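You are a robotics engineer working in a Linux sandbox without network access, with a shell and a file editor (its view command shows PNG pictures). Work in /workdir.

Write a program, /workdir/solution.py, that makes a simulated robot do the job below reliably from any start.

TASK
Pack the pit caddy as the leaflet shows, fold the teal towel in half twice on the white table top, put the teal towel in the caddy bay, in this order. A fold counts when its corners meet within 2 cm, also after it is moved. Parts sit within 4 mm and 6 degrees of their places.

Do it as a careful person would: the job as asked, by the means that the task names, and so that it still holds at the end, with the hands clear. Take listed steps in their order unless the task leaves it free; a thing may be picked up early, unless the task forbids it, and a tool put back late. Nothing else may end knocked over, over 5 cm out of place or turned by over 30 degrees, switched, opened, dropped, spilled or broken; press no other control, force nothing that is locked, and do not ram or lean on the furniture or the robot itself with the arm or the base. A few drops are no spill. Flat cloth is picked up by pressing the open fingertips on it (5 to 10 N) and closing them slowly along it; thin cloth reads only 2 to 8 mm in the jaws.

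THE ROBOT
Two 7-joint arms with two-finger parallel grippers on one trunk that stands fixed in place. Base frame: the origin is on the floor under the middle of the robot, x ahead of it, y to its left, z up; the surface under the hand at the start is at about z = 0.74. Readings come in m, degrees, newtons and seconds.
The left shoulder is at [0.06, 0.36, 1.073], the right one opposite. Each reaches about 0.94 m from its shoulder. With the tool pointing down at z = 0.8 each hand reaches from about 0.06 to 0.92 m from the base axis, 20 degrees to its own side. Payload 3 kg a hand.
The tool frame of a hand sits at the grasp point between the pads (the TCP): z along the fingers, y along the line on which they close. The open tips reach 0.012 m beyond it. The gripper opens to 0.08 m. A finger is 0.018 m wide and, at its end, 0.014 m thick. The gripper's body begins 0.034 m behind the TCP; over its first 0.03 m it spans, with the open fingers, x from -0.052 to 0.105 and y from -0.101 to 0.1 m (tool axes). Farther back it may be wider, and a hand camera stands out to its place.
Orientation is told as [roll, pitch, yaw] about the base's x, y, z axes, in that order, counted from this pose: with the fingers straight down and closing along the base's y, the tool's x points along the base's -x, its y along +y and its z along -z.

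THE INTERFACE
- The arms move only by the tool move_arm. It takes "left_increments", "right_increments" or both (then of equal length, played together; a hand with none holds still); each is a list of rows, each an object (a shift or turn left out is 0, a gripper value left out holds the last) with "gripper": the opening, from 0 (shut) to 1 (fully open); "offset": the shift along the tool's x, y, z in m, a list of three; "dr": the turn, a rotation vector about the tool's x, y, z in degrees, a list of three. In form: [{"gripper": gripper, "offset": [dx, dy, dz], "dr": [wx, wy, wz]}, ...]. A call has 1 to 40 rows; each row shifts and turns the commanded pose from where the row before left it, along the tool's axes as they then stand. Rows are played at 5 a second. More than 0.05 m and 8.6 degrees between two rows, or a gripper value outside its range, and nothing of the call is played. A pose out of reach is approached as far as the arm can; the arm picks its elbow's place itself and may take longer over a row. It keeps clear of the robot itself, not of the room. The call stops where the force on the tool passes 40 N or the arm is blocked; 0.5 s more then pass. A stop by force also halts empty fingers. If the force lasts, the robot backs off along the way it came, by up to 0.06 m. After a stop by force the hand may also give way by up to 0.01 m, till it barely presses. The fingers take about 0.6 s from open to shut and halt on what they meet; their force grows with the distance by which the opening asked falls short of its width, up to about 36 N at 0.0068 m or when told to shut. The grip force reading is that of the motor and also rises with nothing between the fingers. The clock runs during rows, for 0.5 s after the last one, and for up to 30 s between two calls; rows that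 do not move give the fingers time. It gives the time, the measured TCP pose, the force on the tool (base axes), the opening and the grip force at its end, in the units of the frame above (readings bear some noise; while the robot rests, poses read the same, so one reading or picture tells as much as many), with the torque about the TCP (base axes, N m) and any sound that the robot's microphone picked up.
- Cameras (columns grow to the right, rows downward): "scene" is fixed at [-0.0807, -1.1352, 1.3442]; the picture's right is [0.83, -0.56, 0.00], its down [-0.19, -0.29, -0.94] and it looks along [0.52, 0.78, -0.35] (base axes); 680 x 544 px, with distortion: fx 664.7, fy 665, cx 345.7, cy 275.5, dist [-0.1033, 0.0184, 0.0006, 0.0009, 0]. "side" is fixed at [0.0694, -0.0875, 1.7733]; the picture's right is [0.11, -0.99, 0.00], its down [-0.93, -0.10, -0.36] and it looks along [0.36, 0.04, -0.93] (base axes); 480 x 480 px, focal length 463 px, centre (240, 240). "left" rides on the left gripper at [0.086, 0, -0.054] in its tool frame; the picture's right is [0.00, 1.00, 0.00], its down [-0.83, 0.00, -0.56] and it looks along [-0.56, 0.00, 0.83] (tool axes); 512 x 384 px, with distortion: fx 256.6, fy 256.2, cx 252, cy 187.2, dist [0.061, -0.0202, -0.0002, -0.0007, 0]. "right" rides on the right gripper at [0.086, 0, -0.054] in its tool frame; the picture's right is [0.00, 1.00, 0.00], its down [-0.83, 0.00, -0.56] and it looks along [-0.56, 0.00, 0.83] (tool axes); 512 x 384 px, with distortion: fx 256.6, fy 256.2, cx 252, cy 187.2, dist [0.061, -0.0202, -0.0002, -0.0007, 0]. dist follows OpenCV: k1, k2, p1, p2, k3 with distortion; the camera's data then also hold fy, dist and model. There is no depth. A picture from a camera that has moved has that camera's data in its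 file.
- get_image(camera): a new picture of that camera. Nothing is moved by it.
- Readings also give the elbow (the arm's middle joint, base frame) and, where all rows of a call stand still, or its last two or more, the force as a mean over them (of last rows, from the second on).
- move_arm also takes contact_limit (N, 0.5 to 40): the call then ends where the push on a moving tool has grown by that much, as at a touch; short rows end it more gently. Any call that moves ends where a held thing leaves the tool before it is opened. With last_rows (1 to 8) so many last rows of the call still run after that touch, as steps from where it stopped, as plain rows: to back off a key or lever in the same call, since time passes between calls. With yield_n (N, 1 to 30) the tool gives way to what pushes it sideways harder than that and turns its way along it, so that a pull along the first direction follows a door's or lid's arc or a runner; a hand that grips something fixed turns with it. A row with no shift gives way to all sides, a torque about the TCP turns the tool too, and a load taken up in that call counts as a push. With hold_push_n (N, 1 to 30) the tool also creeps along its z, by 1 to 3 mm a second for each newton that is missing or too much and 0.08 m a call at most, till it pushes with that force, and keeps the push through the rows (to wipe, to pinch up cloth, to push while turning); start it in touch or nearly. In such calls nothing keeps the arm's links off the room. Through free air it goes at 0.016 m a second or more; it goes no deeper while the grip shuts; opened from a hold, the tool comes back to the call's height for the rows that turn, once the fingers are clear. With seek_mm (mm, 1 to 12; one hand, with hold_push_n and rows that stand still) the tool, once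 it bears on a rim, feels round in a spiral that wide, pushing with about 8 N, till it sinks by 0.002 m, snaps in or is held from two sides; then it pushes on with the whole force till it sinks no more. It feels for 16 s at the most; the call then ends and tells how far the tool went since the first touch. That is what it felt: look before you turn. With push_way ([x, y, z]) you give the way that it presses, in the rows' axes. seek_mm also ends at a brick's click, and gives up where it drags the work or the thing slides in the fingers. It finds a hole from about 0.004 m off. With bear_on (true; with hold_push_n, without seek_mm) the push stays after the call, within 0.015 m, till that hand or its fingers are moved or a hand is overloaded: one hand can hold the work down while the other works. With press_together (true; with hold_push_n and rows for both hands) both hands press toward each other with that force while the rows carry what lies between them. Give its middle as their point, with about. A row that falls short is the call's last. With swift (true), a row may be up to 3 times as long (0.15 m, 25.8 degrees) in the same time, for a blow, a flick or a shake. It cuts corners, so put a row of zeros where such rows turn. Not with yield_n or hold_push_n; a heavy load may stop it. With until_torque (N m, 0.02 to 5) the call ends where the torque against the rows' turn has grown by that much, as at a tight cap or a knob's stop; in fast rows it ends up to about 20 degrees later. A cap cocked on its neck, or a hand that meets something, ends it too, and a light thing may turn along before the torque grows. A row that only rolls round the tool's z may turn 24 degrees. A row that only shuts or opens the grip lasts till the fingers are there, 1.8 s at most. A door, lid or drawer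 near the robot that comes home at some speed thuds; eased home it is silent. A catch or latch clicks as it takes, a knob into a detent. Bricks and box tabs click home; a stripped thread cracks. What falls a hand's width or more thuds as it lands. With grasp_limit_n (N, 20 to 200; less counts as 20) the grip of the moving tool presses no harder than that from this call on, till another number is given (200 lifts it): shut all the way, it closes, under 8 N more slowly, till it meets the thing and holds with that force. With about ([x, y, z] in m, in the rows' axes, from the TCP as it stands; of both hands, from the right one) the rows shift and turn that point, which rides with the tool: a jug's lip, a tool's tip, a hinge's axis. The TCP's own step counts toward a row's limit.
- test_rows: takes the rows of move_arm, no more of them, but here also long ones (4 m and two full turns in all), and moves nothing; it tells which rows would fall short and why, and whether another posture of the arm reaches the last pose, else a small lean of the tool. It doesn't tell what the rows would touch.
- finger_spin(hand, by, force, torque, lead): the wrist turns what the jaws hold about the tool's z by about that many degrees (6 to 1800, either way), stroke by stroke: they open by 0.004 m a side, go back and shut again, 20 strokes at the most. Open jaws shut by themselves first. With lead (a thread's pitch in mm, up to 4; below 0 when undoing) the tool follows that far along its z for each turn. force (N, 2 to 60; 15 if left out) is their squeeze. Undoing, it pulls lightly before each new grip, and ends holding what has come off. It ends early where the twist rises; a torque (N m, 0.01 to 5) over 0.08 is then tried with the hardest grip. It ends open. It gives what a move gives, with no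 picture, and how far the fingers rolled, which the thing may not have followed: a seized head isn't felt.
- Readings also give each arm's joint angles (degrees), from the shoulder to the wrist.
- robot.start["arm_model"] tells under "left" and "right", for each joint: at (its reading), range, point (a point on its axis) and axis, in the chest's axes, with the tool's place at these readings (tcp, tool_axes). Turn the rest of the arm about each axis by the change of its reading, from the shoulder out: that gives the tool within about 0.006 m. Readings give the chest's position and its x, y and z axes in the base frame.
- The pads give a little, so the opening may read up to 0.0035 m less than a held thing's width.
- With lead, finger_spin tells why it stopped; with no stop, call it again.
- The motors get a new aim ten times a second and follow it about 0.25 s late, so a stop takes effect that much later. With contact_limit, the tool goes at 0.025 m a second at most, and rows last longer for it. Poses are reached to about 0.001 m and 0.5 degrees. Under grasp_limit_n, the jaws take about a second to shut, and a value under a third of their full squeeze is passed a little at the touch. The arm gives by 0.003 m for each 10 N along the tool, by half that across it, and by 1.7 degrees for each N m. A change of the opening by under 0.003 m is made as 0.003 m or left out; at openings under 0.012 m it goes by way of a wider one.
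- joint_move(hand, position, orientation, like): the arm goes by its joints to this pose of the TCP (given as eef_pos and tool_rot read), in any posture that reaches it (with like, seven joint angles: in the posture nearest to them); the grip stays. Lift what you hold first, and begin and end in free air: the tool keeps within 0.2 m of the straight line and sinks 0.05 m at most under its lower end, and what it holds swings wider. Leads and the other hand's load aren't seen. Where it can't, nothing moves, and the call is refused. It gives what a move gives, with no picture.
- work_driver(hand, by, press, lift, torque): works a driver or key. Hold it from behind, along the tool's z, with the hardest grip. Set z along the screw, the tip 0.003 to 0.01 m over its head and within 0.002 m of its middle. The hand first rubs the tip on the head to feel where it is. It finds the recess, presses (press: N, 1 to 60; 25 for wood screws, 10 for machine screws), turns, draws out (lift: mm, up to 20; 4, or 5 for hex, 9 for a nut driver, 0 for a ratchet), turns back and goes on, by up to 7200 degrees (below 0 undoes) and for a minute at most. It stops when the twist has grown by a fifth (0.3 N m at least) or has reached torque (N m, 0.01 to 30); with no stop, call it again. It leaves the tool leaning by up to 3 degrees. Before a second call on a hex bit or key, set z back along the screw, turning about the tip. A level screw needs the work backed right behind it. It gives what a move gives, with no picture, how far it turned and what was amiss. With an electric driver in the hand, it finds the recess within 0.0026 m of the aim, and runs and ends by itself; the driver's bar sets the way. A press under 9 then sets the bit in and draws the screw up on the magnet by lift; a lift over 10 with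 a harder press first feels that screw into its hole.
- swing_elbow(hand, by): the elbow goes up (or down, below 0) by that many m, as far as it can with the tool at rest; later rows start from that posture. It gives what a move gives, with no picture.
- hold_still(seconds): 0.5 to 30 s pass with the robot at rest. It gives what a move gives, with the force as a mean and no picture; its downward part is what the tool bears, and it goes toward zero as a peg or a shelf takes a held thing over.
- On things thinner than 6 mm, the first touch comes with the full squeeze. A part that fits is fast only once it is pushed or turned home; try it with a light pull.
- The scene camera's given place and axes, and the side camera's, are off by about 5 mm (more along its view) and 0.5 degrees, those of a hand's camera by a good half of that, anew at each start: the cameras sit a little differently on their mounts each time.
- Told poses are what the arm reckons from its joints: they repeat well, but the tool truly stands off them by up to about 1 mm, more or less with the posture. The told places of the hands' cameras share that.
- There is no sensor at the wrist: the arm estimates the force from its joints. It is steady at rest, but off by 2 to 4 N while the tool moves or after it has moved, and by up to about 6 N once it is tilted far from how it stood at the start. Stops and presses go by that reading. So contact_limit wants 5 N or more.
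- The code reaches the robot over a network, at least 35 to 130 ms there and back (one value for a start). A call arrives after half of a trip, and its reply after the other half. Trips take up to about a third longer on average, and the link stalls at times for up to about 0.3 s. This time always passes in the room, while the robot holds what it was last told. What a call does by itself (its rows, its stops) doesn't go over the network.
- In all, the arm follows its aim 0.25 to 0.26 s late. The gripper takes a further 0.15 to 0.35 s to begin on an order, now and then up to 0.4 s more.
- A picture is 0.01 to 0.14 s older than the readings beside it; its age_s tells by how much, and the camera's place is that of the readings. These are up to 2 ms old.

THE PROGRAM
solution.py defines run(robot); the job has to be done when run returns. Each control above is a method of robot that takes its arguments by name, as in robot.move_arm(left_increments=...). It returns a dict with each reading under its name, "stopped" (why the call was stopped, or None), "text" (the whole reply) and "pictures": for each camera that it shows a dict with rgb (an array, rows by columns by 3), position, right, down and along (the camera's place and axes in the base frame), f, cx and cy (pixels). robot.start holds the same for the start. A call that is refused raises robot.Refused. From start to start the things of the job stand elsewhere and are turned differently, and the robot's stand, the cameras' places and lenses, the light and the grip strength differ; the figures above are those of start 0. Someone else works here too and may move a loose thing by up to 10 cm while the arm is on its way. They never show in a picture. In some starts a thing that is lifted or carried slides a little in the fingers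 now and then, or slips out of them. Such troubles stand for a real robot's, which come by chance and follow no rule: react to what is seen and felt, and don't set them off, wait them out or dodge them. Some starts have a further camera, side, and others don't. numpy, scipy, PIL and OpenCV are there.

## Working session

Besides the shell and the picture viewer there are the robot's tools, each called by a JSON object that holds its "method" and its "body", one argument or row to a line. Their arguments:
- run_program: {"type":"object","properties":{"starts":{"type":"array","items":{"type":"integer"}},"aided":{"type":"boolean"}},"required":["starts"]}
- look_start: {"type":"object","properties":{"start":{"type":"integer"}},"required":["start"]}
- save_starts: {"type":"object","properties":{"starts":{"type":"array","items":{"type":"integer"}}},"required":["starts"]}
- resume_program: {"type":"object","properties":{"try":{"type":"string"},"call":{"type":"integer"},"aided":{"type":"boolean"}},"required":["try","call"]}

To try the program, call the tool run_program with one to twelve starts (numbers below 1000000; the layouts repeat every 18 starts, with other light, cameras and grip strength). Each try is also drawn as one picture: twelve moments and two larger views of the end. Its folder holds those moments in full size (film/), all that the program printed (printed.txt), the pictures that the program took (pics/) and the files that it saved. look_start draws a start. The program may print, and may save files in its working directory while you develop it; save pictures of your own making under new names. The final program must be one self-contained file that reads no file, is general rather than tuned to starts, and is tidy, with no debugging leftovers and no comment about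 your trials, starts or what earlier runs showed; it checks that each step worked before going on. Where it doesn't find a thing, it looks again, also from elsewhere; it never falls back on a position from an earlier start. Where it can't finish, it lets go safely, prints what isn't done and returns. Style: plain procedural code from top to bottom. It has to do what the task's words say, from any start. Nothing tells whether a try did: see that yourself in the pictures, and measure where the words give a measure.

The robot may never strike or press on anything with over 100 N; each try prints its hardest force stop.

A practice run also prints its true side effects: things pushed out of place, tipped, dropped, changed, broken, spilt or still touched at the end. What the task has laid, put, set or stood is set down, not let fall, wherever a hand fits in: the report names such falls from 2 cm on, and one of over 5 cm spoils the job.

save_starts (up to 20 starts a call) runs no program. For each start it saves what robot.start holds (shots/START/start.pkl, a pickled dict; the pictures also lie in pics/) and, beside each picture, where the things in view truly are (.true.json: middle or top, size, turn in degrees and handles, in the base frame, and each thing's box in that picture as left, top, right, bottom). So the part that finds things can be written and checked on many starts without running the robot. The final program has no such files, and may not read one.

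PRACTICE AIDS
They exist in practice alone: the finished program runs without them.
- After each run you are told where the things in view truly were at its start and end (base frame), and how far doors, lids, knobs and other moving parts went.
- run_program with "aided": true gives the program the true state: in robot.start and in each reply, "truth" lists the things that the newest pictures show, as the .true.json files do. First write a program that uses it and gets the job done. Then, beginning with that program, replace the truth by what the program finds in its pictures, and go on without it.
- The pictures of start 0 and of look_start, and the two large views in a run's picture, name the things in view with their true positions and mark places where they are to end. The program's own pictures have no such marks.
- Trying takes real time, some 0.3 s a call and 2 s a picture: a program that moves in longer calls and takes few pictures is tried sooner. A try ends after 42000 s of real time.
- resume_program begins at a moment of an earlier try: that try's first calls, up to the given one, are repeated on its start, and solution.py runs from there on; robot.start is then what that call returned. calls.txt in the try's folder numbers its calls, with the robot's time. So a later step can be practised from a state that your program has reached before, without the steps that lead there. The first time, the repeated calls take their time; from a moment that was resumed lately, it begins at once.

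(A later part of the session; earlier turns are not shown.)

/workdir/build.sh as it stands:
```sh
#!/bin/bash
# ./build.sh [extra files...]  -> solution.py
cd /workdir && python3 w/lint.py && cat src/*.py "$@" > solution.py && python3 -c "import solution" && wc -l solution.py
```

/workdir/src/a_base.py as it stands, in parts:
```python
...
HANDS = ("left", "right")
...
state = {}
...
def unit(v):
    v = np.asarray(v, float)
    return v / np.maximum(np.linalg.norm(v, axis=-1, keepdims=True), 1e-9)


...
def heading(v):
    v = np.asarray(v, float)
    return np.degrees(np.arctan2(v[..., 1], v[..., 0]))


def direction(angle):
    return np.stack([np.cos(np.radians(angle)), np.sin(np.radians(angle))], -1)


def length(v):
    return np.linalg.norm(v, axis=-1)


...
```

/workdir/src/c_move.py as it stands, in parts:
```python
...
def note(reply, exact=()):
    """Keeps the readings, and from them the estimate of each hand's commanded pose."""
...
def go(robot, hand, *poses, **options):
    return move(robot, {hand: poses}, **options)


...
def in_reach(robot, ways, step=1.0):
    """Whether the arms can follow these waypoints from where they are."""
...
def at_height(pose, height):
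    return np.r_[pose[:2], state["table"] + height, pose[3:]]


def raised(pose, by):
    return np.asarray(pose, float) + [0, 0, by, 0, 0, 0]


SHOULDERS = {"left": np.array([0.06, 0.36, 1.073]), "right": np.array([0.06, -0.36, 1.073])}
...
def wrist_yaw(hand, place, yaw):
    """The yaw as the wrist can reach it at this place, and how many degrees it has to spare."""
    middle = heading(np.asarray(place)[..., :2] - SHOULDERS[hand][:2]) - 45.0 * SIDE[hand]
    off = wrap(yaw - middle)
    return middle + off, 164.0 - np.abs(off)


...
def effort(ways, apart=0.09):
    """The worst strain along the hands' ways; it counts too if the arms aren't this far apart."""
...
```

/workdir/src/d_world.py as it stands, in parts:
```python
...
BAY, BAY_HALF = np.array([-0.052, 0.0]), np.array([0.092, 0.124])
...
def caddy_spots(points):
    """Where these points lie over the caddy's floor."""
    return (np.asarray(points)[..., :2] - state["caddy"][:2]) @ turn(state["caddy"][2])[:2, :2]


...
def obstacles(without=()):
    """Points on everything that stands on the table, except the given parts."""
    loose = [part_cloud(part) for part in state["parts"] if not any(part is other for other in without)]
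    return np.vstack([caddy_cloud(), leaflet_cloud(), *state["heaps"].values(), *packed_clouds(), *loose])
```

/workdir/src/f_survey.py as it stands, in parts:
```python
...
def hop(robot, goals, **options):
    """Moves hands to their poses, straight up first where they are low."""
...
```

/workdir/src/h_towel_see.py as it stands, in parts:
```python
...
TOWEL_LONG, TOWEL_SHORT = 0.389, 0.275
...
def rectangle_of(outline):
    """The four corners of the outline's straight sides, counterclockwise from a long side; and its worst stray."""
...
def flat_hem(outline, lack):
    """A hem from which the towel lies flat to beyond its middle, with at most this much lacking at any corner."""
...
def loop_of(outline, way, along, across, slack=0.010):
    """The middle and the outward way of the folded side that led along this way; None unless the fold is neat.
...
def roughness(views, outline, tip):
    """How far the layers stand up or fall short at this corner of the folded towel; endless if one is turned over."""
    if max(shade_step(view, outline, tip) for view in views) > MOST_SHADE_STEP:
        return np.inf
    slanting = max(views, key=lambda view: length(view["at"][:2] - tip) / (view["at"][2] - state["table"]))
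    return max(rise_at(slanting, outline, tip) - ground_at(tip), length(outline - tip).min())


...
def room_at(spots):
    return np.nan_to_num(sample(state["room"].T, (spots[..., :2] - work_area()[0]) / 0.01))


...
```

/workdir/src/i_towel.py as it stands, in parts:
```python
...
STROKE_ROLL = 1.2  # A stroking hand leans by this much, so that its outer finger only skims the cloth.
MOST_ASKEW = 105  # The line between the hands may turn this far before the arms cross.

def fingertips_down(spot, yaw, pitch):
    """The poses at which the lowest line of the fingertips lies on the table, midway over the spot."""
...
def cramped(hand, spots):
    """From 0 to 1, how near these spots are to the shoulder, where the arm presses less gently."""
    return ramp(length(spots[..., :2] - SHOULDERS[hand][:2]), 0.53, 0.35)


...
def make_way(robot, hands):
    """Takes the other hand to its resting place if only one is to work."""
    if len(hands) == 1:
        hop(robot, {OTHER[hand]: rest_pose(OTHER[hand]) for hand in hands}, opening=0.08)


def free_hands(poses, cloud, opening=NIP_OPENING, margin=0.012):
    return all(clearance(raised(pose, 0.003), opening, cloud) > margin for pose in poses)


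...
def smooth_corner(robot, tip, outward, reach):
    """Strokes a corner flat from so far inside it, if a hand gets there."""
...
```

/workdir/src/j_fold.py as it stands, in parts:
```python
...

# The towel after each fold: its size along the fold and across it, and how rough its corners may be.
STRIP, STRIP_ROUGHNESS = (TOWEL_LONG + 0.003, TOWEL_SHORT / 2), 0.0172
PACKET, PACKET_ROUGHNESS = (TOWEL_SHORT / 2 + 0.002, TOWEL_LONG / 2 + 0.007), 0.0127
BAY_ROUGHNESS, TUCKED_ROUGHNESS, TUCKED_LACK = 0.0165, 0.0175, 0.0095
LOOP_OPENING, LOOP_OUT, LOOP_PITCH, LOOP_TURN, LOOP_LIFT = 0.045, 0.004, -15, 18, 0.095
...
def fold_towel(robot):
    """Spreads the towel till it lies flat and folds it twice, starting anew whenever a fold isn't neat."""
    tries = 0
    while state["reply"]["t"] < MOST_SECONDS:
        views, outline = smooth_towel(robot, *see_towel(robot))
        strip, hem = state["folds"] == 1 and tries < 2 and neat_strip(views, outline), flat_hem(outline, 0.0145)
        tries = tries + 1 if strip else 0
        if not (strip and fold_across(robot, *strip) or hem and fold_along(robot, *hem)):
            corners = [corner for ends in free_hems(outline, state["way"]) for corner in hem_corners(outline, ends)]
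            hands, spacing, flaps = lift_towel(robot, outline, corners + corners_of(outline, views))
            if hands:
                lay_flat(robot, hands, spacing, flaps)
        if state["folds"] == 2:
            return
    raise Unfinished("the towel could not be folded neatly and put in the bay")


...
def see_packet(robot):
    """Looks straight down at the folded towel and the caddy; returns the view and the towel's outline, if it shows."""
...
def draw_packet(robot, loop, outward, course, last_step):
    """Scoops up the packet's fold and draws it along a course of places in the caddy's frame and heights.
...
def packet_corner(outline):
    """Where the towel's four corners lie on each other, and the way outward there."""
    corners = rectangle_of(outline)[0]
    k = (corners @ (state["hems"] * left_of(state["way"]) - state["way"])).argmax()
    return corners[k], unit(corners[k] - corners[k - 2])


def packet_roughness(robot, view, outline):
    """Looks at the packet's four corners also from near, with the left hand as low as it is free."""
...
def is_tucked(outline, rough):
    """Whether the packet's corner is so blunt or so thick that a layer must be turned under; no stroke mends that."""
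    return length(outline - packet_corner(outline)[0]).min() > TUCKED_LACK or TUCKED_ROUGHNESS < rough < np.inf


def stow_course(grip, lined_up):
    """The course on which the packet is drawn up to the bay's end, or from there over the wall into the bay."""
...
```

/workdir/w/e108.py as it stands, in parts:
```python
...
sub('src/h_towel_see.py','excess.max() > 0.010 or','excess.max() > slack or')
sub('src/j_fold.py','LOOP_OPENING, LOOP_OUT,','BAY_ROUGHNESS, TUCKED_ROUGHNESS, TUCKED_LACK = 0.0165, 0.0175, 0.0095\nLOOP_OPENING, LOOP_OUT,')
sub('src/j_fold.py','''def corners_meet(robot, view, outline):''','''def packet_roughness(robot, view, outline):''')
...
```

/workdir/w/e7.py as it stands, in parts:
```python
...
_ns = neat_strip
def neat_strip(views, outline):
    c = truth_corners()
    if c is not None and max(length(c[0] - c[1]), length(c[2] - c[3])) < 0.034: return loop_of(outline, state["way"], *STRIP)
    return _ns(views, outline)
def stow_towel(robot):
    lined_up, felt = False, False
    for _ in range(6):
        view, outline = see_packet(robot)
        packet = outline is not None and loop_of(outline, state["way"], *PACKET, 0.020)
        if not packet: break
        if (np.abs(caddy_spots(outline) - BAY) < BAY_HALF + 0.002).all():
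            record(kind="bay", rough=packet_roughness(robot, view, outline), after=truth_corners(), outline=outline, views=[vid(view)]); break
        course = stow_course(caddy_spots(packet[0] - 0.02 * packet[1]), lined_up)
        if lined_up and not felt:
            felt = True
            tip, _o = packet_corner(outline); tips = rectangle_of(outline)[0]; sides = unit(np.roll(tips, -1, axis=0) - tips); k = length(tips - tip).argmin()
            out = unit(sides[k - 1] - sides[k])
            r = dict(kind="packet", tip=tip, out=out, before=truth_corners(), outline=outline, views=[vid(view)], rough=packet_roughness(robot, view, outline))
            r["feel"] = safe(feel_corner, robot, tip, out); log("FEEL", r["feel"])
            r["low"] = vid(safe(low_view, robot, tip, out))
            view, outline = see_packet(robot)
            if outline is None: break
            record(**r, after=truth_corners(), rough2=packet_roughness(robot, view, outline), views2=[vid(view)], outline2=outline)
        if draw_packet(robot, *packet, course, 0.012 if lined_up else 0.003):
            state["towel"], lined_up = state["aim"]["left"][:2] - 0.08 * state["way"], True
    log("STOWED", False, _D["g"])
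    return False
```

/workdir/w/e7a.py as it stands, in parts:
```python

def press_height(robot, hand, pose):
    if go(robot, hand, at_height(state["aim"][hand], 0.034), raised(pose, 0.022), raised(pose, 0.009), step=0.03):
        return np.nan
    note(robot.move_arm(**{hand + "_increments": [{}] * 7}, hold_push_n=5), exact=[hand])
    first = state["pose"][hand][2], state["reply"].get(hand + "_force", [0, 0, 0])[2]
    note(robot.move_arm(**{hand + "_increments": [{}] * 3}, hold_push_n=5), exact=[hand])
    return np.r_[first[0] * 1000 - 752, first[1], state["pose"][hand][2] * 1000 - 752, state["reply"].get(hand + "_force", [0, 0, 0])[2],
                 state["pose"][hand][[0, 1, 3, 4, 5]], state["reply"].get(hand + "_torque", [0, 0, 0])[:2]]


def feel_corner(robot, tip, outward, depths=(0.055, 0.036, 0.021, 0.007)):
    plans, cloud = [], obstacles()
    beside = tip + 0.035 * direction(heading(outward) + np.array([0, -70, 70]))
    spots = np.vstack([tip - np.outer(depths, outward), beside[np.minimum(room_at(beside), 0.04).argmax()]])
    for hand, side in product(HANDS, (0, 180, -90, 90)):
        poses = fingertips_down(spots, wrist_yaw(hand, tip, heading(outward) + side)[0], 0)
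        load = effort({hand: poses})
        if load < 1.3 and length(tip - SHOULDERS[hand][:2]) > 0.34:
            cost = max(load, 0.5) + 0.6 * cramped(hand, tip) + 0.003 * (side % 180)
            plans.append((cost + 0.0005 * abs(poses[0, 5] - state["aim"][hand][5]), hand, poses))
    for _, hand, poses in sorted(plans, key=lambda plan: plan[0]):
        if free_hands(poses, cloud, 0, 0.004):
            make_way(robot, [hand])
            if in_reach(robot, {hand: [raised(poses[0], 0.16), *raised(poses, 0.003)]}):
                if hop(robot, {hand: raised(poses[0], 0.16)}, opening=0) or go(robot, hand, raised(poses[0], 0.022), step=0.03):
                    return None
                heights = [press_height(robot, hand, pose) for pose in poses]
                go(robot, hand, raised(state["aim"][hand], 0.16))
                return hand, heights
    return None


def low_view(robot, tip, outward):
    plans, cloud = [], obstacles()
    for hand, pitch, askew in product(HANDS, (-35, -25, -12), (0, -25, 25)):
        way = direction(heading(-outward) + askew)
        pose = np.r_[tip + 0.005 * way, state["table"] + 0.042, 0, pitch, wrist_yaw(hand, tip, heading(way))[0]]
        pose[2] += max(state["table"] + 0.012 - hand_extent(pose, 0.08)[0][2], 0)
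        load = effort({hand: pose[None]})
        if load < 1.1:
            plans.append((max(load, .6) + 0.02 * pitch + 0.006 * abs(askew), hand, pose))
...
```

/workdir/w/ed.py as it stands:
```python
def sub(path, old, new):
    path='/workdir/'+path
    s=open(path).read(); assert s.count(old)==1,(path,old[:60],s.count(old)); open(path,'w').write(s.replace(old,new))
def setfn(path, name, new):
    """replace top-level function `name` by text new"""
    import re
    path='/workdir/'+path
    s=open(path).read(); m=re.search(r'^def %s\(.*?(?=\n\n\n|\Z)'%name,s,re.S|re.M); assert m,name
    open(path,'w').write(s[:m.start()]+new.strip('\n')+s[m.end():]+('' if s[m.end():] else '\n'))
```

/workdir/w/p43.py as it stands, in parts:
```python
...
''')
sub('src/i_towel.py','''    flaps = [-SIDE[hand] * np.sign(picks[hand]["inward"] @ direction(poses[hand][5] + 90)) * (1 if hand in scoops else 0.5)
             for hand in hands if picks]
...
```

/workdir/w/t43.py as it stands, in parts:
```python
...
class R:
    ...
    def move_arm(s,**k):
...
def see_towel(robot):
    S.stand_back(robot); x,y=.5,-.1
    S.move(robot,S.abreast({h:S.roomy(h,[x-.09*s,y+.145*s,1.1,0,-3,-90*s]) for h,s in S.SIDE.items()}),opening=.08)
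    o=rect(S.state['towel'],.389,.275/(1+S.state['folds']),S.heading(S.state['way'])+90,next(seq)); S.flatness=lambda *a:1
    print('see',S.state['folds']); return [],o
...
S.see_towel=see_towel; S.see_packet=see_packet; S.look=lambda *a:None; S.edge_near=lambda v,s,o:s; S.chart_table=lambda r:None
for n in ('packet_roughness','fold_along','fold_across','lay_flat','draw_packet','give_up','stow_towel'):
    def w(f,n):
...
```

```bash
cd /workdir && for s in 129 127; do grep -n "STOP" runs/109_start$s/log.txt | grep -v "STOP touch" | cut -c1-210; grep -n FEEL runs/109_start$s/log.txt | cut -c1-24 | tr '\n' ';'; echo; done; grep -c EXC runs/109_start*/log.txt | tr '\n' ' '; ls -l --time-style=full-iso w/solution_10[78].py w/e7.py runs/10[789]_start1[24]7/calls.txt runs/107_start133/calls.txt runs/108_start146/calls.txt| cut -c24-; for f in runs/109*/calls.txt; do tail -1 $f; done | tr '\n' ';'
cd w && python3 - <<'EOF'
from ed import *
import os
p='/workdir/src/i_towel.py'
open(p,'a').write('''

def press_height(robot, hand, pose):
    """Presses the shut fingertips down at this pose; returns the height at which they come to rest, or NaN."""
    if not go(robot, hand, at_height(state["aim"][hand], 0.034), raised(pose, 0.022), raised(pose, 0.009), step=0.03):
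        height = np.inf
        for rows in (7, 3, 4, 6, 6, 6):
            note(robot.move_arm(**{hand + "_increments": [{}] * rows}, hold_push_n=5), exact=[hand])
            before, height = height, state["pose"][hand][2]
            if before - height < 0.00025:
                return height
    return np.nan


def pat_corner(robot, tip, outward):
    """Pats a corner from inside to its tip, and the table beside it; returns how thick it is, if a hand gets there."""
    plans, cloud = [], obstacles()
    beside = tip + 0.035 * direction(heading(outward) + np.array([0, -70, 70]))
    spots = np.vstack([tip - np.outer(PAT_DEPTHS, outward), beside[np.minimum(room_at(beside), 0.04).argmax()]])
    for hand, side in product(HANDS, (0, 180, -90, 90)):
        poses = fingertips_down(spots, wrist_yaw(hand, tip, heading(outward) + side)[0], 0)
        load = effort({hand: poses})
        if load < 1.3 and length(tip - SHOULDERS[hand][:2]) > 0.34:
            cost = max(load, 0.5) + 0.6 * cramped(hand, tip) + 0.003 * (side % 180)
            plans.append((cost + 0.0005 * abs(poses[0, 5] - state["aim"][hand][5]), hand, poses))
    for _, hand, poses in sorted(plans, key=lambda plan: plan[0]):
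        if free_hands(poses, cloud, 0, 0.004):
            make_way(robot, [hand])
            if in_reach(robot, {hand: [raised(poses[0], 0.16), *raised(poses, 0.003)]}):
                break
    else:
        return None
    if hop(robot, {hand: raised(poses[0], 0.16)}, opening=0) or go(robot, hand, raised(poses[0], 0.022), step=0.03):
        return None
    heights = np.array([press_height(robot, hand, pose) for pose in poses])
    go(robot, hand, raised(state["aim"][hand], 0.16))
    return heights[:-1] - heights[-1] if np.isfinite(heights).all() else None


def feels_uneven(robot, outline, tip, thickness):
    """Whether a hidden layer misses this corner: the tip is then too thin, or the cloth behind it too thick."""
    corners = rectangle_of(outline)[0]
    k = length(corners - tip).argmin()
    felt = pat_corner(robot, tip, unit(unit(tip - corners[k - 1]) + unit(tip - corners[k - 3])))
    if felt is None:
        return False
    lack, excess = thickness - felt[3:].mean(), felt[1:3].mean() - thickness
    return lack + 2 * max(excess, 0) > MOST_UNEVEN * thickness
''')
sub('src/i_towel.py','''MOST_ASKEW = 105''','''PAT_DEPTHS, MOST_UNEVEN = (0.055, 0.036, 0.021, 0.007, 0.002), 0.42
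MOST_ASKEW = 105''')
sub('src/j_fold.py','''# The towel after each fold: its size along the fold and across it, and how rough its corners may be.
STRIP, STRIP_ROUGHNESS = (TOWEL_LONG + 0.003, TOWEL_SHORT / 2), 0.0172
PACKET, PACKET_ROUGHNESS = (TOWEL_SHORT / 2 + 0.002, TOWEL_LONG / 2 + 0.007), 0.0127
BAY_ROUGHNESS, TUCKED_ROUGHNESS, TUCKED_LACK = 0.0165, 0.0175, 0.0095''','''# The towel after each fold: its size along the fold and across it, its thickness, and how rough its corners may be.
STRIP, STRIP_THICKNESS, STRIP_ROUGHNESS = (TOWEL_LONG + 0.003, TOWEL_SHORT / 2), 0.00275, 0.0172
PACKET, PACKET_THICKNESS, PACKET_ROUGHNESS = (TOWEL_SHORT / 2 + 0.002, TOWEL_LONG / 2 + 0.007), 0.0049, 0.0137
BAY_ROUGHNESS, TUCKED_ROUGHNESS, TUCKED_LACK = 0.0152, 0.0175, 0.0095''')
sub('src/j_fold.py','''def neat_strip(views, outline):
    """The middle and the outward way of the strip's folded side; None unless its corners meet at both ends."""
    corners = rectangle_of(outline)[0]
    if all(roughness(views, outline, tip) < STRIP_ROUGHNESS for tip in corners[np.argsort(corners @ state["way"])[:2]]):
''','''def strip_corners(outline):
    """The two places where the corners of the strip's layers lie on each other, from right to left."""
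    corners = rectangle_of(outline)[0]
    return sorted(corners[np.argsort(corners @ state["way"])[:2]], key=lambda tip: tip[1])


def neat_strip(views, outline):
    """The middle and the outward way of the strip's folded side; None unless its corners meet at both ends."""
    if all(roughness(views, outline, tip) < STRIP_ROUGHNESS for tip in strip_corners(outline)):
''')
sub('src/j_fold.py','''        strip, hem = state["folds"] == 1 and tries < 2 and neat_strip(views, outline), flat_hem(outline, 0.0145)
        tries = tries + 1 if strip else 0
''','''        strip = state["folds"] == 1 and tries < 2 and neat_strip(views, outline)
        if strip:
            uneven = any(feels_uneven(robot, outline, tip, STRIP_THICKNESS) for tip in strip_corners(outline))
            views, outline = see_towel(robot)
            strip = not uneven and loop_of(outline, state["way"], *STRIP, 0.014)
        tries, hem = tries + 1 if strip else 0, flat_hem(outline, 0.0145)
''')
setfn('src/j_fold.py','stow_towel','''def stow_towel(robot):
    """Draws the packet up to the bay's end and then into it, checking it after each step; False if it isn't neat."""
    lined_up = patted = stroked = False
    for _ in range(12):
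        view, outline = see_packet(robot)
        packet = outline is not None and loop_of(outline, state["way"], *PACKET, 0.010 if lined_up else 0.020)
        if not packet:
            break
        if (np.abs(caddy_spots(outline) - BAY) < BAY_HALF + 0.002).all():
            return packet_roughness(robot, view, outline) < BAY_ROUGHNESS
        if lined_up and not patted:
            if feels_uneven(robot, outline, packet_corner(outline)[0], PACKET_THICKNESS):
                break
            patted = True
            continue
        course = stow_course(caddy_spots(packet[0] - 0.02 * packet[1]), lined_up)
        rough = packet_roughness(robot, view, outline) if lined_up else 0.0
        if lined_up and is_tucked(outline, rough) or rough > PACKET_ROUGHNESS and stroked:
            break
        if rough > PACKET_ROUGHNESS:
            smooth_corner(robot, *packet_corner(outline), 0.07)
            patted, stroked = False, True
        elif draw_packet(robot, *packet, course, 0.012 if lined_up else 0.003):
            state["towel"], lined_up = state["aim"]["left"][:2] - 0.08 * state["way"], True
    return False
''')
EOF
cd /workdir && ./build.sh && cd w && sed -i "s/for n in ('packet_roughness',/_pc=S.pat_corner\ndef pat_corner(*a):\n    x=_pc(*a); print('pat',a[1:],x); return None if x is None else x+np.array([2.4,2.8,2.7,2.5,2.1])*.001*(1 if S.state['folds']==1 else 1.7)\nS.pat_corner=pat_corner\nfor n in ('feels_uneven','packet_roughness',/" t43.py && time timeout 200 python3 t43.py; sed -n 120,213p ../src/c_move.py
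```

```text
74:  89  143.1    STOP stopped in row 3 (left hand): the held thing left the tool; the commanded pose is now the measured one [heard: thud] [l, [0.494  0.2639 0.8934], [ 0.   0.6 -1. ], 0.0516]
99: 113  178.1    STOP stopped in row 1 (left hand): touch; the commanded pose now lies on the row's line, as far along as the tool got [] [l, [ 0.4263 -0.011   0.762 ], [-0.2  0.1 -1.4], 0.0563]
117: 135  214.4   STOP stopped in row 3 (left hand): the held thing left the tool; the commanded pose is now the measured one [] [l, [ 0.4273 -0.0117  0.7904], [ 1.8  1.2 -0.6], 0.0519]
141: 162  257.5   STOP stopped in row 1 (left hand): touch; the commanded pose now lies on the row's line, as far along as the tool got [] [l, [0.5525 0.5692 0.8718], [ 1.4 -0.2 -0.3], 0.0574]
165: 191  304.8    STOP stopped in row 1 (left hand): touch; the commanded pose now lies on the row's line, as far along as the tool got [] [l, [ 0.4856 -0.0115  0.7611], [ 1.2 -0.2 -1.2], 0.0568]
188: 221  350.0   STOP stopped in row 2 (left hand): touch; the commanded pose now lies on the row's line, as far along as the tool got [] [l, [0.5523 0.5685 0.8387], [0.7 0.5 1.6], 0.0568]
236: 282  429.2   STOP stopped in row 1 (left hand): touch; the commanded pose now lies on the row's line, as far along as the tool got [] [l, [0.5531 0.4248 0.8555], [ 0.6  0.2 -0.4], 0.047]
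237: 283  430.5   STOP stopped in row 1 (left hand): touch; the commanded pose now lies on the row's line, as far along as the tool got [] [l, [0.5534 0.4235 0.8547], [ 0.4 -0.6 -1.3], 0.047]
242: 289  435.9   STOP stopped in row 1 (left hand): touch; the commanded pose now lies on the row's line, as far along as the tool got [] [l, [0.5532 0.4263 0.8258], [ 0.6 -0.4 -3.4], 0.047]
266: 318  475.4   STOP stopped in row 1 (left hand): touch; the commanded pose now lies on the row's line, as far along as the tool got [] [l, [0.5742 0.3829 0.8396], [ 0.5  0.6 -0.6], 0.0171]
267: 319  476.7   STOP stopped in row 1 (left hand): touch; the commanded pose now lies on the row's line, as far along as the tool got [] [l, [0.5748 0.3832 0.8394], [ 0.8  0.7 -0.4], 0.0171]
272: 325  481.7   STOP stopped in row 1 (left hand): touch; the commanded pose now lies on the row's line, as far along as the tool got [] [l, [0.5734 0.3839 0.8394], [-0.3  0.1 -0.9], 0.0171]
273: 326  483.0   STOP stopped in row 1 (left hand): touch; the commanded pose now lies on the row's line, as far along as the tool got [] [l, [0.5737 0.384  0.8391], [-0.9  0.  -0.3], 0.0171]
302: 361  526.1   STOP stopped in row 1 (left hand): touch; the commanded pose now lies on the row's line, as far along as the tool got [] [l, [0.5234 0.3781 0.8379], [-0.2  0.1 -0.8], 0.0171]
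303: 362  527.3   STOP stopped in row 1 (left hand): touch; the commanded pose now lies on the row's line, as far along as the tool got [] [l, [0.5238 0.3777 0.8378], [-0.2  0.1 -0.1], 0.0171]
332: 393  561.6   STOP stopped in row 1 (left hand): touch; the commanded pose now lies on the row's line, as far along as the tool got [] [l, [0.5795 0.509  0.8144], [-0.3  1.2 -0.3], 0.0171]
375: 446  629.9   STOP stopped in row 1 (right hand): touch; the commanded pose now lies on the row's line, as far along as the tool got [] [r, [ 0.6702 -0.0198  0.759 ], [-3.5 -2.   3.7], 0.0449]
378: 450  640.8  STOP stopped in row 8 (right hand): the held thing left the tool; the commanded pose is now the measured one [] [r, [0.4799 0.009  1.2203], [-1.4 -0.6  0.4], 0]
399: 473  688.4   STOP stopped in row 13 (right hand): touch; the commanded pose now lies on the row's line, as far along as the tool got [] [l, [0.4804 0.1612 1.1394], [ 0.  -1.9 -0.5], 0.0032] [r, [ 0.4795 -0
426: 501  747.3   STOP stopped in row 10 (right hand): touch; the commanded pose now lies on the row's line, as far along as the tool got [] [l, [0.481  0.2007 1.1401], [ 0.9 -2.4 -0.8], 0.0029] [r, [ 0.4811 -0
454: 530  794.5   STOP stopped in row 1 (right hand): touch; the commanded pose now lies on the row's line, as far along as the tool got [] [r, [0.5743 0.0302 0.7635], [-0.8 -0.8 -1.3], 0.0449]
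457: 535  806.9   STOP stopped in row 21 (right hand): touch; the commanded pose now lies on the row's line, as far along as the tool got [] [l, [0.4801 0.2485 1.14  ], [ 1.2 -0.3 -0.9], 0.0029] [r, [ 0.4817 -0
485: 567  876.4   STOP stopped in row 9 (left hand): touch; the commanded pose now lies on the row's line, as far along as the tool got [] [l, [0.4794 0.244  1.1394], [ 1.5 -3.  -0.7], 0.0041] [r, [ 0.4819 -0.1
537: 634  996.2   STOP stopped in row 6 (right hand): touch; the commanded pose now lies on the row's line, as far along as the tool got [] [l, [0.4545 0.0969 0.9264], [ 3.1 -0.6 -0.4], 0.0023] [r, [ 0.7244 -0.
756: 908 1477.7   STOP stopped in row 12 (right hand): touch; the commanded pose now lies on the row's line, as far along as the tool got [] [l, [0.4815 0.2845 1.1392], [ 1.4 -3.5 -1.4], 0.0067] [r, [ 0.4807 -0
787: 943 1548.8   STOP stopped in row 12 (right hand): touch; the commanded pose now lies on the row's line, as far along as the tool got [] [l, [0.4788 0.1784 1.1405], [ 2.2 -1.  -0.2], 0.0029] [r, [ 0.4805 -0
809: 962 1581.6   STOP stopped in row 11 (left hand): the held thing left the tool; the commanded pose is now the measured one [] [l, [0.4814 0.1366 0.7556], [ 1.9 -0.9  0.6], 0.0052, [-0.06  0.17 -0.01], [  0.
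814: 972 1602.6   STOP stopped in row 4 (right hand): touch; the commanded pose now lies on the row's line, as far along as the tool got [] [l, [0.4797 0.1674 1.1402], [ 2.  -1.1 -1.2], 0.0029] [r, [ 0.4797 -0.
838: 993 1636.3   STOP stopped in row 11 (left hand): the held thing left the tool; the commanded pose is now the measured one [] [l, [ 0.3617 -0.0736  0.7565], [ 0.9 -0.3  0.7], 0.0052, [-0.11 -0.19  0.16], [ 
845:1006 1664.5   STOP stopped in row 6 (left hand): touch; the commanded pose now lies on the row's line, as far along as the tool got [] [l, [0.4802 0.2353 1.14  ], [ 1.7 -4.2 -0.5], 0.0026] [r, [ 0.4797 -0.1
894:1067 1767.6   STOP stopped in row 4 (left hand): the force on the tool passed its limit at 54 N (the readings are from after the stop); the commanded pose is now the measured one [] [l, [0.4395 0.2885 0.756
897:1075 1777.5   STOP stopped in row 4 (left hand): the force on the tool passed its limit at 62 N (the readings are from after the stop); the commanded pose is now the measured one [] [l, [0.4386 0.2863 0.756
898:1076 1779.0   STOP stopped in row 1 (left hand): the force on the tool passed its limit at 50 N (the readings are from after the stop); the commanded pose is now the measured one [] [l, [0.4388 0.2865 0.755
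901:1081 1786.3   STOP stopped in row 13 (right hand): the force on the tool passed its limit at 55 N (the readings are from after the stop); the commanded pose is now the measured one [] [r, [ 0.4361 -0.0725  
903:1086 1796.7   STOP stopped in row 5 (right hand): touch; the commanded pose now lies on the row's line, as far along as the tool got [] [l, [0.4399 0.2962 0.925 ], [ 0.6 -3.5 -1.4], 0.002] [r, [ 0.4353 -0.0
1088:1312 2191.8   STOP stopped in row 28 (right hand): touch; the commanded pose now lies on the row's line, as far along as the tool got [] [l, [0.4788 0.2418 1.1387], [ 1.3 -3.2 -2. ], 0.0046] [r, [ 0.4796 -
1115:1343 2252.5   STOP stopped in row 11 (right hand): touch; the commanded pose now lies on the row's line, as far along as the tool got [] [l, [0.4792 0.2337 1.1402], [ 1.  -3.1  0.2], 0.0023] [r, [ 0.4794 -
1145:1376 2320.6   STOP stopped in row 7 (right hand): touch; the commanded pose now lies on the row's line, as far along as the tool got [] [l, [0.4797 0.2354 1.1402], [ 1.1 -2.  -1.6], 0.0026] [r, [ 0.4808 -0
1175:1406 2375.6   STOP stopped in row 6 (right hand): touch; the commanded pose now lies on the row's line, as far along as the tool got [] [l, [0.4803 0.2368 1.1402], [ 0.  -4.2 -0.8], 0.002] [r, [ 0.4782 -0.
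1205:1433 2430.4   STOP stopped in row 6 (right hand): touch; the commanded pose now lies on the row's line, as far along as the tool got [] [l, [0.4802 0.2299 1.1402], [ 1.  -4.  -0.2], 0.002] [r, [ 0.4813 -0.
1282:1540 2621.8   STOP stopped in row 5 (right hand): touch; the commanded pose now lies on the row's line, as far along as the tool got [] [l, [0.4796 0.2301 1.1397], [ 1.4 -4.4 -0.4], 0.002] [r, [ 0.4811 -0.
581: 692 1095.6 FEEL [ri;597: 713 1126.4 FEEL [ri;664: 793 1269.3 FEEL [ri;936:1120 1849.0 FEEL [le;952:1143 1888.0 FEEL [ri;1019:1221 2030.0 FEEL [r;
28:  33   42.1   STOP stopped in row 1 (left hand): touch; the commanded pose now lies on the row's line, as far along as the tool got [] [l, [0.5535 0.2677 0.8709], [ 1.4  1.  -1.2], 0.0566]
54:  68   88.9    STOP stopped in row 1 (left hand): touch; the commanded pose now lies on the row's line, as far along as the tool got [] [l, [ 0.485  -0.2842  0.7605], [0.3 3.1 1.4], 0.0574]
79:  97  129.9   STOP stopped in row 3 (left hand): touch; the commanded pose now lies on the row's line, as far along as the tool got [] [l, [0.5511 0.2691 0.7909], [1.3 0.5 1.7], 0.0574]
103: 123  167.1    STOP stopped in row 1 (left hand): touch; the commanded pose now lies on the row's line, as far along as the tool got [] [l, [ 0.4855 -0.2834  0.7586], [-0.5  0.4  0.5], 0.0573]
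127: 156  212.1   STOP stopped in row 2 (left hand): touch; the commanded pose now lies on the row's line, as far along as the tool got [] [l, [0.551  0.2691 0.8159], [ 2.   2.2 -0.1], 0.0566]
150: 181  248.6    STOP stopped in row 1 (left hand): touch; the commanded pose now lies on the row's line, as far along as the tool got [] [l, [ 0.4865 -0.2827  0.7603], [-2.   1.5  0.5], 0.0574]
173: 214  296.4   STOP stopped in row 1 (left hand): touch; the commanded pose now lies on the row's line, as far along as the tool got [] [l, [0.5515 0.2685 0.8715], [ 1.7  3.  -0.1], 0.0573]
198: 244  330.8   STOP stopped in row 1 (left hand): touch; the commanded pose now lies on the row's line, as far along as the tool got [] [l, [0.5513 0.1666 0.8267], [-0.7  0.  -1.8], 0.047]
222: 275  366.2   STOP stopped in row 1 (left hand): touch; the commanded pose now lies on the row's line, as far along as the tool got [] [l, [0.5518 0.1236 0.8268], [-0.8  1.1 -1. ], 0.047]
246: 311  407.5   STOP stopped in row 1 (left hand): touch; the commanded pose now lies on the row's line, as far along as the tool got [] [l, [0.5764 0.0805 0.8354], [-0.3  1.2 -1. ], 0.0171]
271: 345  445.9   STOP stopped in row 1 (left hand): touch; the commanded pose now lies on the row's line, as far along as the tool got [] [l, [0.5239 0.0773 0.838 ], [-1.4  1.   0.4], 0.0171]
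272: 346  447.1   STOP stopped in row 1 (left hand): touch; the commanded pose now lies on the row's line, as far along as the tool got [] [l, [0.525  0.0771 0.8379], [-1.1  1.3  0.8], 0.0171]
277: 352  452.2   STOP stopped in row 1 (left hand): touch; the commanded pose now lies on the row's line, as far along as the tool got [] [l, [0.526  0.0782 0.8377], [-0.5  0.4  0.7], 0.0171]
278: 353  453.4   STOP stopped in row 1 (left hand): touch; the commanded pose now lies on the row's line, as far along as the tool got [] [l, [0.5263 0.0784 0.8376], [-0.1 -0.4 -0.1], 0.0171]
283: 360  459.4   STOP stopped in row 1 (left hand): touch; the commanded pose now lies on the row's line, as far along as the tool got [] [l, [0.5225 0.0745 0.8384], [-0.9  1.4  0.8], 0.0171]
284: 361  460.7   STOP stopped in row 1 (left hand): touch; the commanded pose now lies on the row's line, as far along as the tool got [] [l, [0.5226 0.0744 0.8384], [-1.7  1.4  0. ], 0.0173]
307: 386  487.8   STOP stopped in row 3 (left hand): the held thing left the tool; the commanded pose is now the measured one [] [l, [ 0.3826 -0.1723  0.8406], [0.3 1.1 0.6], 0.0051]
334: 413  520.9   STOP stopped in row 1 (left hand): touch; the commanded pose now lies on the row's line, as far along as the tool got [] [l, [0.5765 0.2105 0.8366], [-0.7  0.9 -1.3], 0.0171]
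360: 445  556.0   STOP stopped in row 1 (left hand): touch; the commanded pose now lies on the row's line, as far along as the tool got [] [l, [0.5248 0.2075 0.8141], [-0.8  0.7  1.3], 0.0171]
405: 517  687.6   STOP stopped in row 14 (right hand): touch; the commanded pose now lies on the row's line, as far along as the tool got [] [l, [ 0.4814 -0.0419  1.1409], [ 0.2 -2.2 -0.3], 0.004] [r, [ 0.4802 
435: 554  750.4   STOP stopped in row 5 (right hand): touch; the commanded pose now lies on the row's line, as far along as the tool got [] [l, [ 0.4792 -0.1742  1.1397], [-0.6 -2.8 -0.8], 0.0046] [r, [ 0.4796 
462: 587  817.2   STOP stopped in row 11 (right hand): touch; the commanded pose now lies on the row's line, as far along as the tool got [] [l, [ 0.4793 -0.0925  1.1395], [-1.4 -2.4  0.7], 0.0029] [r, [ 0.4816
490: 620  878.2   STOP stopped in row 7 (right hand): touch; the commanded pose now lies on the row's line, as far along as the tool got [] [l, [ 0.4792 -0.0982  1.1411], [-1.9 -1.4 -1. ], 0.0027] [r, [ 0.4807 
520: 654  936.5   STOP stopped in row 8 (right hand): touch; the commanded pose now lies on the row's line, as far along as the tool got [] [l, [ 0.4792 -0.0636  1.14  ], [-1.1 -0.7 -0.5], 0.0085] [r, [ 0.4801 
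553: 693 1018.3   STOP stopped in row 6 (left hand): touch; the commanded pose now lies on the row's line, as far along as the tool got [] [l, [ 0.4803 -0.0667  1.1406], [-0.1 -2.  -0.9], 0.0029] [r, [ 0.4809 -
606: 771 1144.8   STOP stopped in row 3 (right hand): touch; the commanded pose now lies on the row's line, as far along as the tool got [] [l, [ 0.527  -0.022   0.9272], [ 1.4 -2.7  0.4], 0.0022] [r, [ 0.6983 
676: 847 1249.3     STOP stopped in row 9 (right hand): the force on the tool passed its limit at 48 N (the readings are from after the stop); the commanded pose is now the measured one [] [r, [ 0.4084 -0.2413 
801:1031 1560.9   STOP stopped in row 9 (right hand): touch; the commanded pose now lies on the row's line, as far along as the tool got [] [l, [ 0.4795 -0.0801  1.1412], [-0.9  0.  -0.6], 0.0024] [r, [ 0.4801 
828:1063 1623.4   STOP stopped in row 5 (left hand): touch; the commanded pose now lies on the row's line, as far along as the tool got [] [l, [ 0.481  -0.083   1.1401], [-1.   0.4 -0.2], 0.0027] [r, [ 0.4788 -
855:1090 1680.4   STOP stopped in row 10 (left hand): touch; the commanded pose now lies on the row's line, as far along as the tool got [] [l, [ 0.4783 -0.064   1.1397], [-0.5 -3.1 -0.5], 0.0029] [r, [ 0.4812 
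911:1179 1829.4   STOP stopped in row 8 (right hand): touch; the commanded pose now lies on the row's line, as far along as the tool got [] [l, [ 0.4793 -0.0512  1.1414], [-1.5 -2.3  0. ], 0.0022] [r, [ 0.4807 
964:1260 1961.7   STOP stopped in row 4 (left hand): touch; the commanded pose now lies on the row's line, as far along as the tool got [] [l, [ 0.4372 -0.1223  0.9268], [ 0.8 -1.7 -1. ], 0.0024] [r, [ 0.7063 -
1066:1384 2142.1   STOP stopped in row 8 (left hand): touch; the commanded pose now lies on the row's line, as far along as the tool got [] [l, [ 0.4795 -0.0574  1.1396], [-0.7 -2.4 -0.9], 0.003] [r, [ 0.4791 -
1093:1417 2200.3   STOP stopped in row 8 (right hand): touch; the commanded pose now lies on the row's line, as far along as the tool got [] [l, [ 0.4798 -0.0448  1.1388], [-0.8 -3.1 -0.6], 0.0026] [r, [ 0.4778
1144:1498 2334.5   STOP stopped in row 4 (left hand): touch; the commanded pose now lies on the row's line, as far along as the tool got [] [l, [ 0.4654 -0.1207  0.9252], [-0.9 -0.5 -1.6], 0.0026] [r, [ 0.7524 
1244:1620 2532.8   STOP stopped in row 19 (right hand): touch; the commanded pose now lies on the row's line, as far along as the tool got [] [l, [ 0.4788 -0.0541  1.141 ], [-1.3 -1.5 -0.5], 0.003] [r, [ 0.4791
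1271:1653 2604.1   STOP stopped in row 8 (left hand): touch; the commanded pose now lies on the row's line, as far along as the tool got [] [l, [ 0.4795 -0.0603  1.1394], [-0.8 -2.3  0.2], 0.003] [r, [ 0.4802 -
639: 806 1197.7 FEEL [ri;655: 827 1228.0 FEEL [ri;723: 916 1378.8 FEEL [le;997:1299 2016.7 FEEL [ri;1013:1324 2056.4 FEEL [l;1177:1537 2390.4 FEEL [r;1193:1562 2429.1 FEEL [l;
runs/109_start127/log.txt:0 runs/109_start129/log.txt:0 runs/109_start132/log.txt:0 runs/109_start133/log.txt:0 runs/109_start135/log.txt:0 runs/109_start136/log.txt:0 runs/109_start137/log.txt:0 runs/109_start140/log.txt:0 runs/109_start141/log.txt:0 runs/109_start142/log.txt:0 runs/109_start145/log.txt:0 runs/109_start147/log.txt:0 t  16293 1970-01-01 00:00:00.000000000 +0000 runs/107_start127/calls.txt
t  67432 1970-01-01 00:00:00.000000000 +0000 runs/107_start133/calls.txt
t  70646 1970-01-01 00:00:00.000000000 +0000 runs/108_start146/calls.txt
t  13207 1970-01-01 00:00:00.000000000 +0000 runs/108_start147/calls.txt
t  37061 1970-01-01 00:00:00.000000000 +0000 runs/109_start127/calls.txt
t  31116 1970-01-01 00:00:00.000000000 +0000 runs/109_start147/calls.txt
t   3790 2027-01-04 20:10:41.871133655 +0000 w/e7.py
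t 122354 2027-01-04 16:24:08.428351298 +0000 w/solution_107.py
t 122939 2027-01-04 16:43:32.010875730 +0000 w/solution_108.py
1668 2631.7 s move_arm;1549 2644.4 s move_arm;1518 2656.0 s move_arm;1589 2720.3 s move_arm;1514 2609.2 s move_arm;1442 2628.1 s move_arm;1607 2617.9 s move_arm;1415 2626.4 s move_arm;1586 2650.0 s move_arm;1592 2635.1 s move_arm;1633 2668.9 s move_arm;1406 2620.8 s move_arm;dup []
undefined set() shadow set()
unused [] long lines 0
2533 solution.py
see 0
lay_flat None 0.3
see 0
lay_flat None 0.2
see 0
lay_flat None 0.2
see 0
see 0
fold_along True 0.9
see 1
see 1
pat (array([ 0.50277713, -0.14200548]), array([ 0.57357641, -0.81915206])) [0. 0. 0. 0. 0.]
feels_uneven False 0.0
pat (array([0.57032629, 0.24108473]), array([0.81915208, 0.57357639])) None
feels_uneven False 0.0
see 1
fold_across True 0.1
packet [-0.057  -0.4427]
draw_packet True 0.0
packet [-0.0464125 -0.2927   ]
pat (array([0.53587842, 0.03891592]), array([ 0.71186234, -0.70231902])) [0. 0. 0. 0. 0.]
feels_uneven False 0.0
packet [-0.0464125 -0.2927   ]
packet_roughness 0.014 0.0
packet [-0.0464125 -0.2927   ]
pat (array([0.53587842, 0.03891592]), array([ 0.71186234, -0.70231902])) [0. 0. 0. 0. 0.]
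feels_uneven False 0.0
packet [-0.0464125 -0.2927   ]
packet_roughness 0.01 0.0
draw_packet True 0.0
packet [-5.20000000e-02  1.00689686e-17]
packet_roughness 0.008 0.0
stow_towel True 0.2
252
def raised(pose, by):
    return np.asarray(pose, float) + [0, 0, by, 0, 0, 0]


SHOULDERS = {"left": np.array([0.06, 0.36, 1.073]), "right": np.array([0.06, -0.36, 1.073])}
SIDE = {"left": 1.0, "right": -1.0}


def wrist_yaw(hand, place, yaw):
    """The yaw as the wrist can reach it at this place, and how many degrees it has to spare."""
    middle = heading(np.asarray(place)[..., :2] - SHOULDERS[hand][:2]) - 45.0 * SIDE[hand]
    off = wrap(yaw - middle)
    return middle + off, 164.0 - np.abs(off)


def wrist_posture(hand, poses):
    """How far the wrist is from the shoulder, and by about how many degrees the hand bends down from the forearm."""
    fingers = tool_axes(poses)[..., 2]
    wrist = poses[..., :3] - 0.207 * fingers - SHOULDERS[hand]
    stretch = length(wrist)
    return stretch, 10 + 100 * stretch - np.degrees(np.arcsin(dot(fingers[..., :2], unit(wrist[..., :2]))))


def strain(hand, poses):
    """How awkward poses are for the arm, from 0 (easy) to 1 and more (not to be used)."""
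    stretch, bend = wrist_posture(hand, poses)
    return np.max([0 * stretch, (stretch - 0.68) / 0.11, (0.42 - stretch) / 0.12, (40 - bend) / 20,
                   (60 - wrist_yaw(hand, poses, poses[..., 5])[1]) / 45], axis=0)


ARM_RADII = np.array([0.08, 0.08, 0.08, 0.08, 0.075, 0.06, 0.05, 0.035, 0.035, 0.025])


def arm_points(hand, poses):
    """Points along an arm whose elbow is up, from the elbow to the hand's camera."""
    across, along, fingers = np.moveaxis(tool_axes(poses), -1, 0)
    flange = poses[..., :3] - 0.207 * fingers - SHOULDERS[hand]
    wrist = flange - 0.088 * unit(flange - dot(flange, fingers)[..., None] * fingers)
    reach, line = length(wrist)[..., None], unit(wrist)
    out = (0.327 ** 2 - 0.393 ** 2 + reach ** 2) / (2 * reach)
    elbow = out * line + np.sqrt(np.maximum(0.327 ** 2 - out ** 2, 0)) * unit(UP - line[..., 2:] * line)
    palm = flange + 0.13 * fingers
    points = [*np.linspace(elbow, wrist, 5), flange, flange + 0.07 * fingers,
              palm + 0.07 * along, palm - 0.07 * along, palm + 0.09 * across]
    return np.stack(points, -2) + SHOULDERS[hand]


def effort(ways, apart=0.09):
    """The worst strain along the hands' ways; it counts too if the arms aren't this far apart."""
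    worst = [strain(hand, poses) for hand, poses in ways.items()]
    if len(ways) == 2:
        left, right = (arm_points(hand, ways[hand]) for hand in HANDS)
        gaps = length(left[..., None, :] - right[..., None, :, :]) - ARM_RADII - ARM_RADII[:, None]
        worst.append((apart - gaps.min(axis=(-2, -1))) / 0.08)
    return np.max(worst, axis=(0, -1))


def hand_blocks(opening):
    """The hand as boxes in its tool frame: low corners and high corners."""
    half = opening / 2
    blocks = [([-0.020, -0.102, -0.055], [0.020, 0.102, -0.034]),
              ([-0.030, -0.103, -0.125], [0.030, 0.103, -0.055]),
              ([-0.052, -0.030, -0.090], [-0.030, 0.030, -0.050]),
              ([0.072, -0.016, -0.082], [0.108, 0.016, -0.043]),
              ([0.030, -0.007, -0.105], [0.060, 0.007, -0.079]),
              ([0.060, -0.007, -0.090], [0.080, 0.007, -0.069]),
              ([-0.060, -0.090, -0.170], [0.060, 0.090, -0.125]),
              ([-0.075, -0.075, -0.290], [0.075, 0.075, -0.170])]
    for thick, top, bottom in ((0.015, -0.008, 0.012), (0.019, -0.014, -0.008), (0.023, -0.02, -0.014),
                               (0.027, -0.034, -0.02)):
        blocks.append(([-0.010, half, top], [0.010, half + thick, bottom]))
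        blocks.append(([-0.010, -half - thick, top], [0.010, -half, bottom]))
    return np.array(blocks, np.float32).transpose(1, 0, 2)


def hand_extent(pose, opening):
    """The low and the high corner of the box round the hand at this pose."""
    axes, (low, high) = tool_axes(pose), hand_blocks(opening)
    middles, sizes = pose[:3] + (low + high) / 2 @ axes.T, (high - low) / 2 @ np.abs(axes.T)
    return (middles - sizes).min(axis=0), (middles + sizes).max(axis=0)


def clearance(pose, opening, cloud):
    """The least distance from the hand at this pose to the cloud's points; 0 at the table or a wall."""
    low, high = hand_extent(pose, opening)
    if low[2] < state["table"] + 0.001 or (high[:2] > state["walls"]).any():
        return 0.0
    low, high = hand_blocks(opening)
    local = ((cloud - pose[:3]) @ tool_axes(pose)).astype(np.float32)
    local = local[(np.abs(local[:, :2]).max(axis=1) < 0.14) & (local[:, 2] < 0.045)]
    if not len(local):
        return 0.03
    outside = np.maximum(np.maximum(low - local[:, None], local[:, None] - high), 0)
    return min(0.03, float(np.sqrt((outside ** 2).sum(axis=2).min())))
real	0m3.588s
user	0m3.592s
sys	0m0.132s
```

```bash
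cd /workdir && cp solution.py w/solution_110.py && cat > solution.py <<'EOF'
import time
def run(robot):
    a = time.time()
    t = robot.hold_still(seconds=10)["t"]
    print(a, time.time() - a, t, time.ctime())
EOF
```

```text
(no output)
```

{"method": "resume_program", "body": {
  "try": "108_start147",
  "call": 1
}}

```text
start 147: the program ran to its end; ended at 14 s after 1 calls; force stops 0; side effects: none; picture: runs/110_start147/film.png
truly, at the start (base frame, m): white dish wheel middle [0.324, 0.259, 0.752], turned 71.0 degrees; white dish wheel middle [0.341, 0.037, 0.752], turned -105.0 degrees; white dish wheel middle [0.495, 0.265, 0.752], turned -89.0 degrees; white dish wheel middle [0.536, 0.076, 0.752], turned 88.0 degrees; red oil bottle middle [0.393, 0.187, 0.784], turned -41.0 degrees; yellow oil bottle middle [0.658, 0.224, 0.784], turned -70.0 degrees; green oil bottle middle [0.428, 0.277, 0.784], turned 68.0 degrees; purple oil bottle middle [0.583, 0.224, 0.784], turned -142.0 degrees; short race pack middle [0.647, 0.335, 0.788], turned -14.0 degrees; short race pack middle [0.46, 0.142, 0.788], turned -29.0 degrees; teal towel middle [0.721, 0.014, 0.76], its own corners [[0.698, 0.044, 0.741], [0.654, -0.048, 0.741], [0.838, -0.044, 0.741], [0.827, 0.133, 0.741]], 29% lying open; white table top top [0.6, 0.05, 0.74], turned -90.0 degrees; caddy bay top [0.408, 0.48, 0.744], turned -90.0 degrees; pit caddy middle [0.46, 0.48, 0.799], turned -90.0 degrees; yellow club t-shirt middle [0.475, -0.308, 0.776], its own corners (two of the hem, then the upper outer ends) [[0.396, -0.307, 0.742], [0.468, -0.297, 0.742], [0.522, -0.4, 0.741], [0.42, -0.225, 0.741]], the middle of its top edge [0.556, -0.32, 0.745],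 19% lying open
truly, at the end (base frame, m): white dish wheel middle [0.324, 0.259, 0.752], turned 71.0 degrees; white dish wheel middle [0.341, 0.037, 0.752], turned -105.0 degrees; white dish wheel middle [0.495, 0.265, 0.752], turned -89.0 degrees; white dish wheel middle [0.536, 0.076, 0.752], turned 88.0 degrees; red oil bottle middle [0.393, 0.187, 0.784], turned -41.0 degrees; yellow oil bottle middle [0.658, 0.224, 0.784], turned -70.0 degrees; green oil bottle middle [0.428, 0.277, 0.784], turned 68.0 degrees; purple oil bottle middle [0.583, 0.224, 0.784], turned -142.0 degrees; short race pack middle [0.647, 0.335, 0.788], turned -14.0 degrees; short race pack middle [0.46, 0.142, 0.788], turned -29.0 degrees; teal towel middle [0.721, 0.014, 0.76], its own corners [[0.698, 0.044, 0.741], [0.654, -0.048, 0.741], [0.838, -0.044, 0.741], [0.827, 0.133, 0.741]], 29% lying open; white table top top [0.6, 0.05, 0.74], turned -90.0 degrees; caddy bay top [0.408, 0.48, 0.744], turned -90.0 degrees; yellow club t-shirt middle [0.475, -0.308, 0.776], its own corners (two of the hem, then the upper outer ends) [[0.396, -0.307, 0.742], [0.468, -0.297, 0.742], [0.522, -0.4, 0.741], [0.42, -0.225, 0.741]], the middle of its top edge [0.556, -0.32, 0.745], 19% lying open; pit caddy middle [0.46, 0.48, 0.799], turned -90.0 degrees; leaflet middle [0.802, 0.41, 0.873], turned -86.0 degrees
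1799099181.4820027 4.851263999938965 13.6 Mon Jan  4 21:46:26 2027
```

```bash
cd /workdir && ./build.sh
```

```text
dup []
undefined set() shadow set()
unused [] long lines 0
2533 solution.py
```

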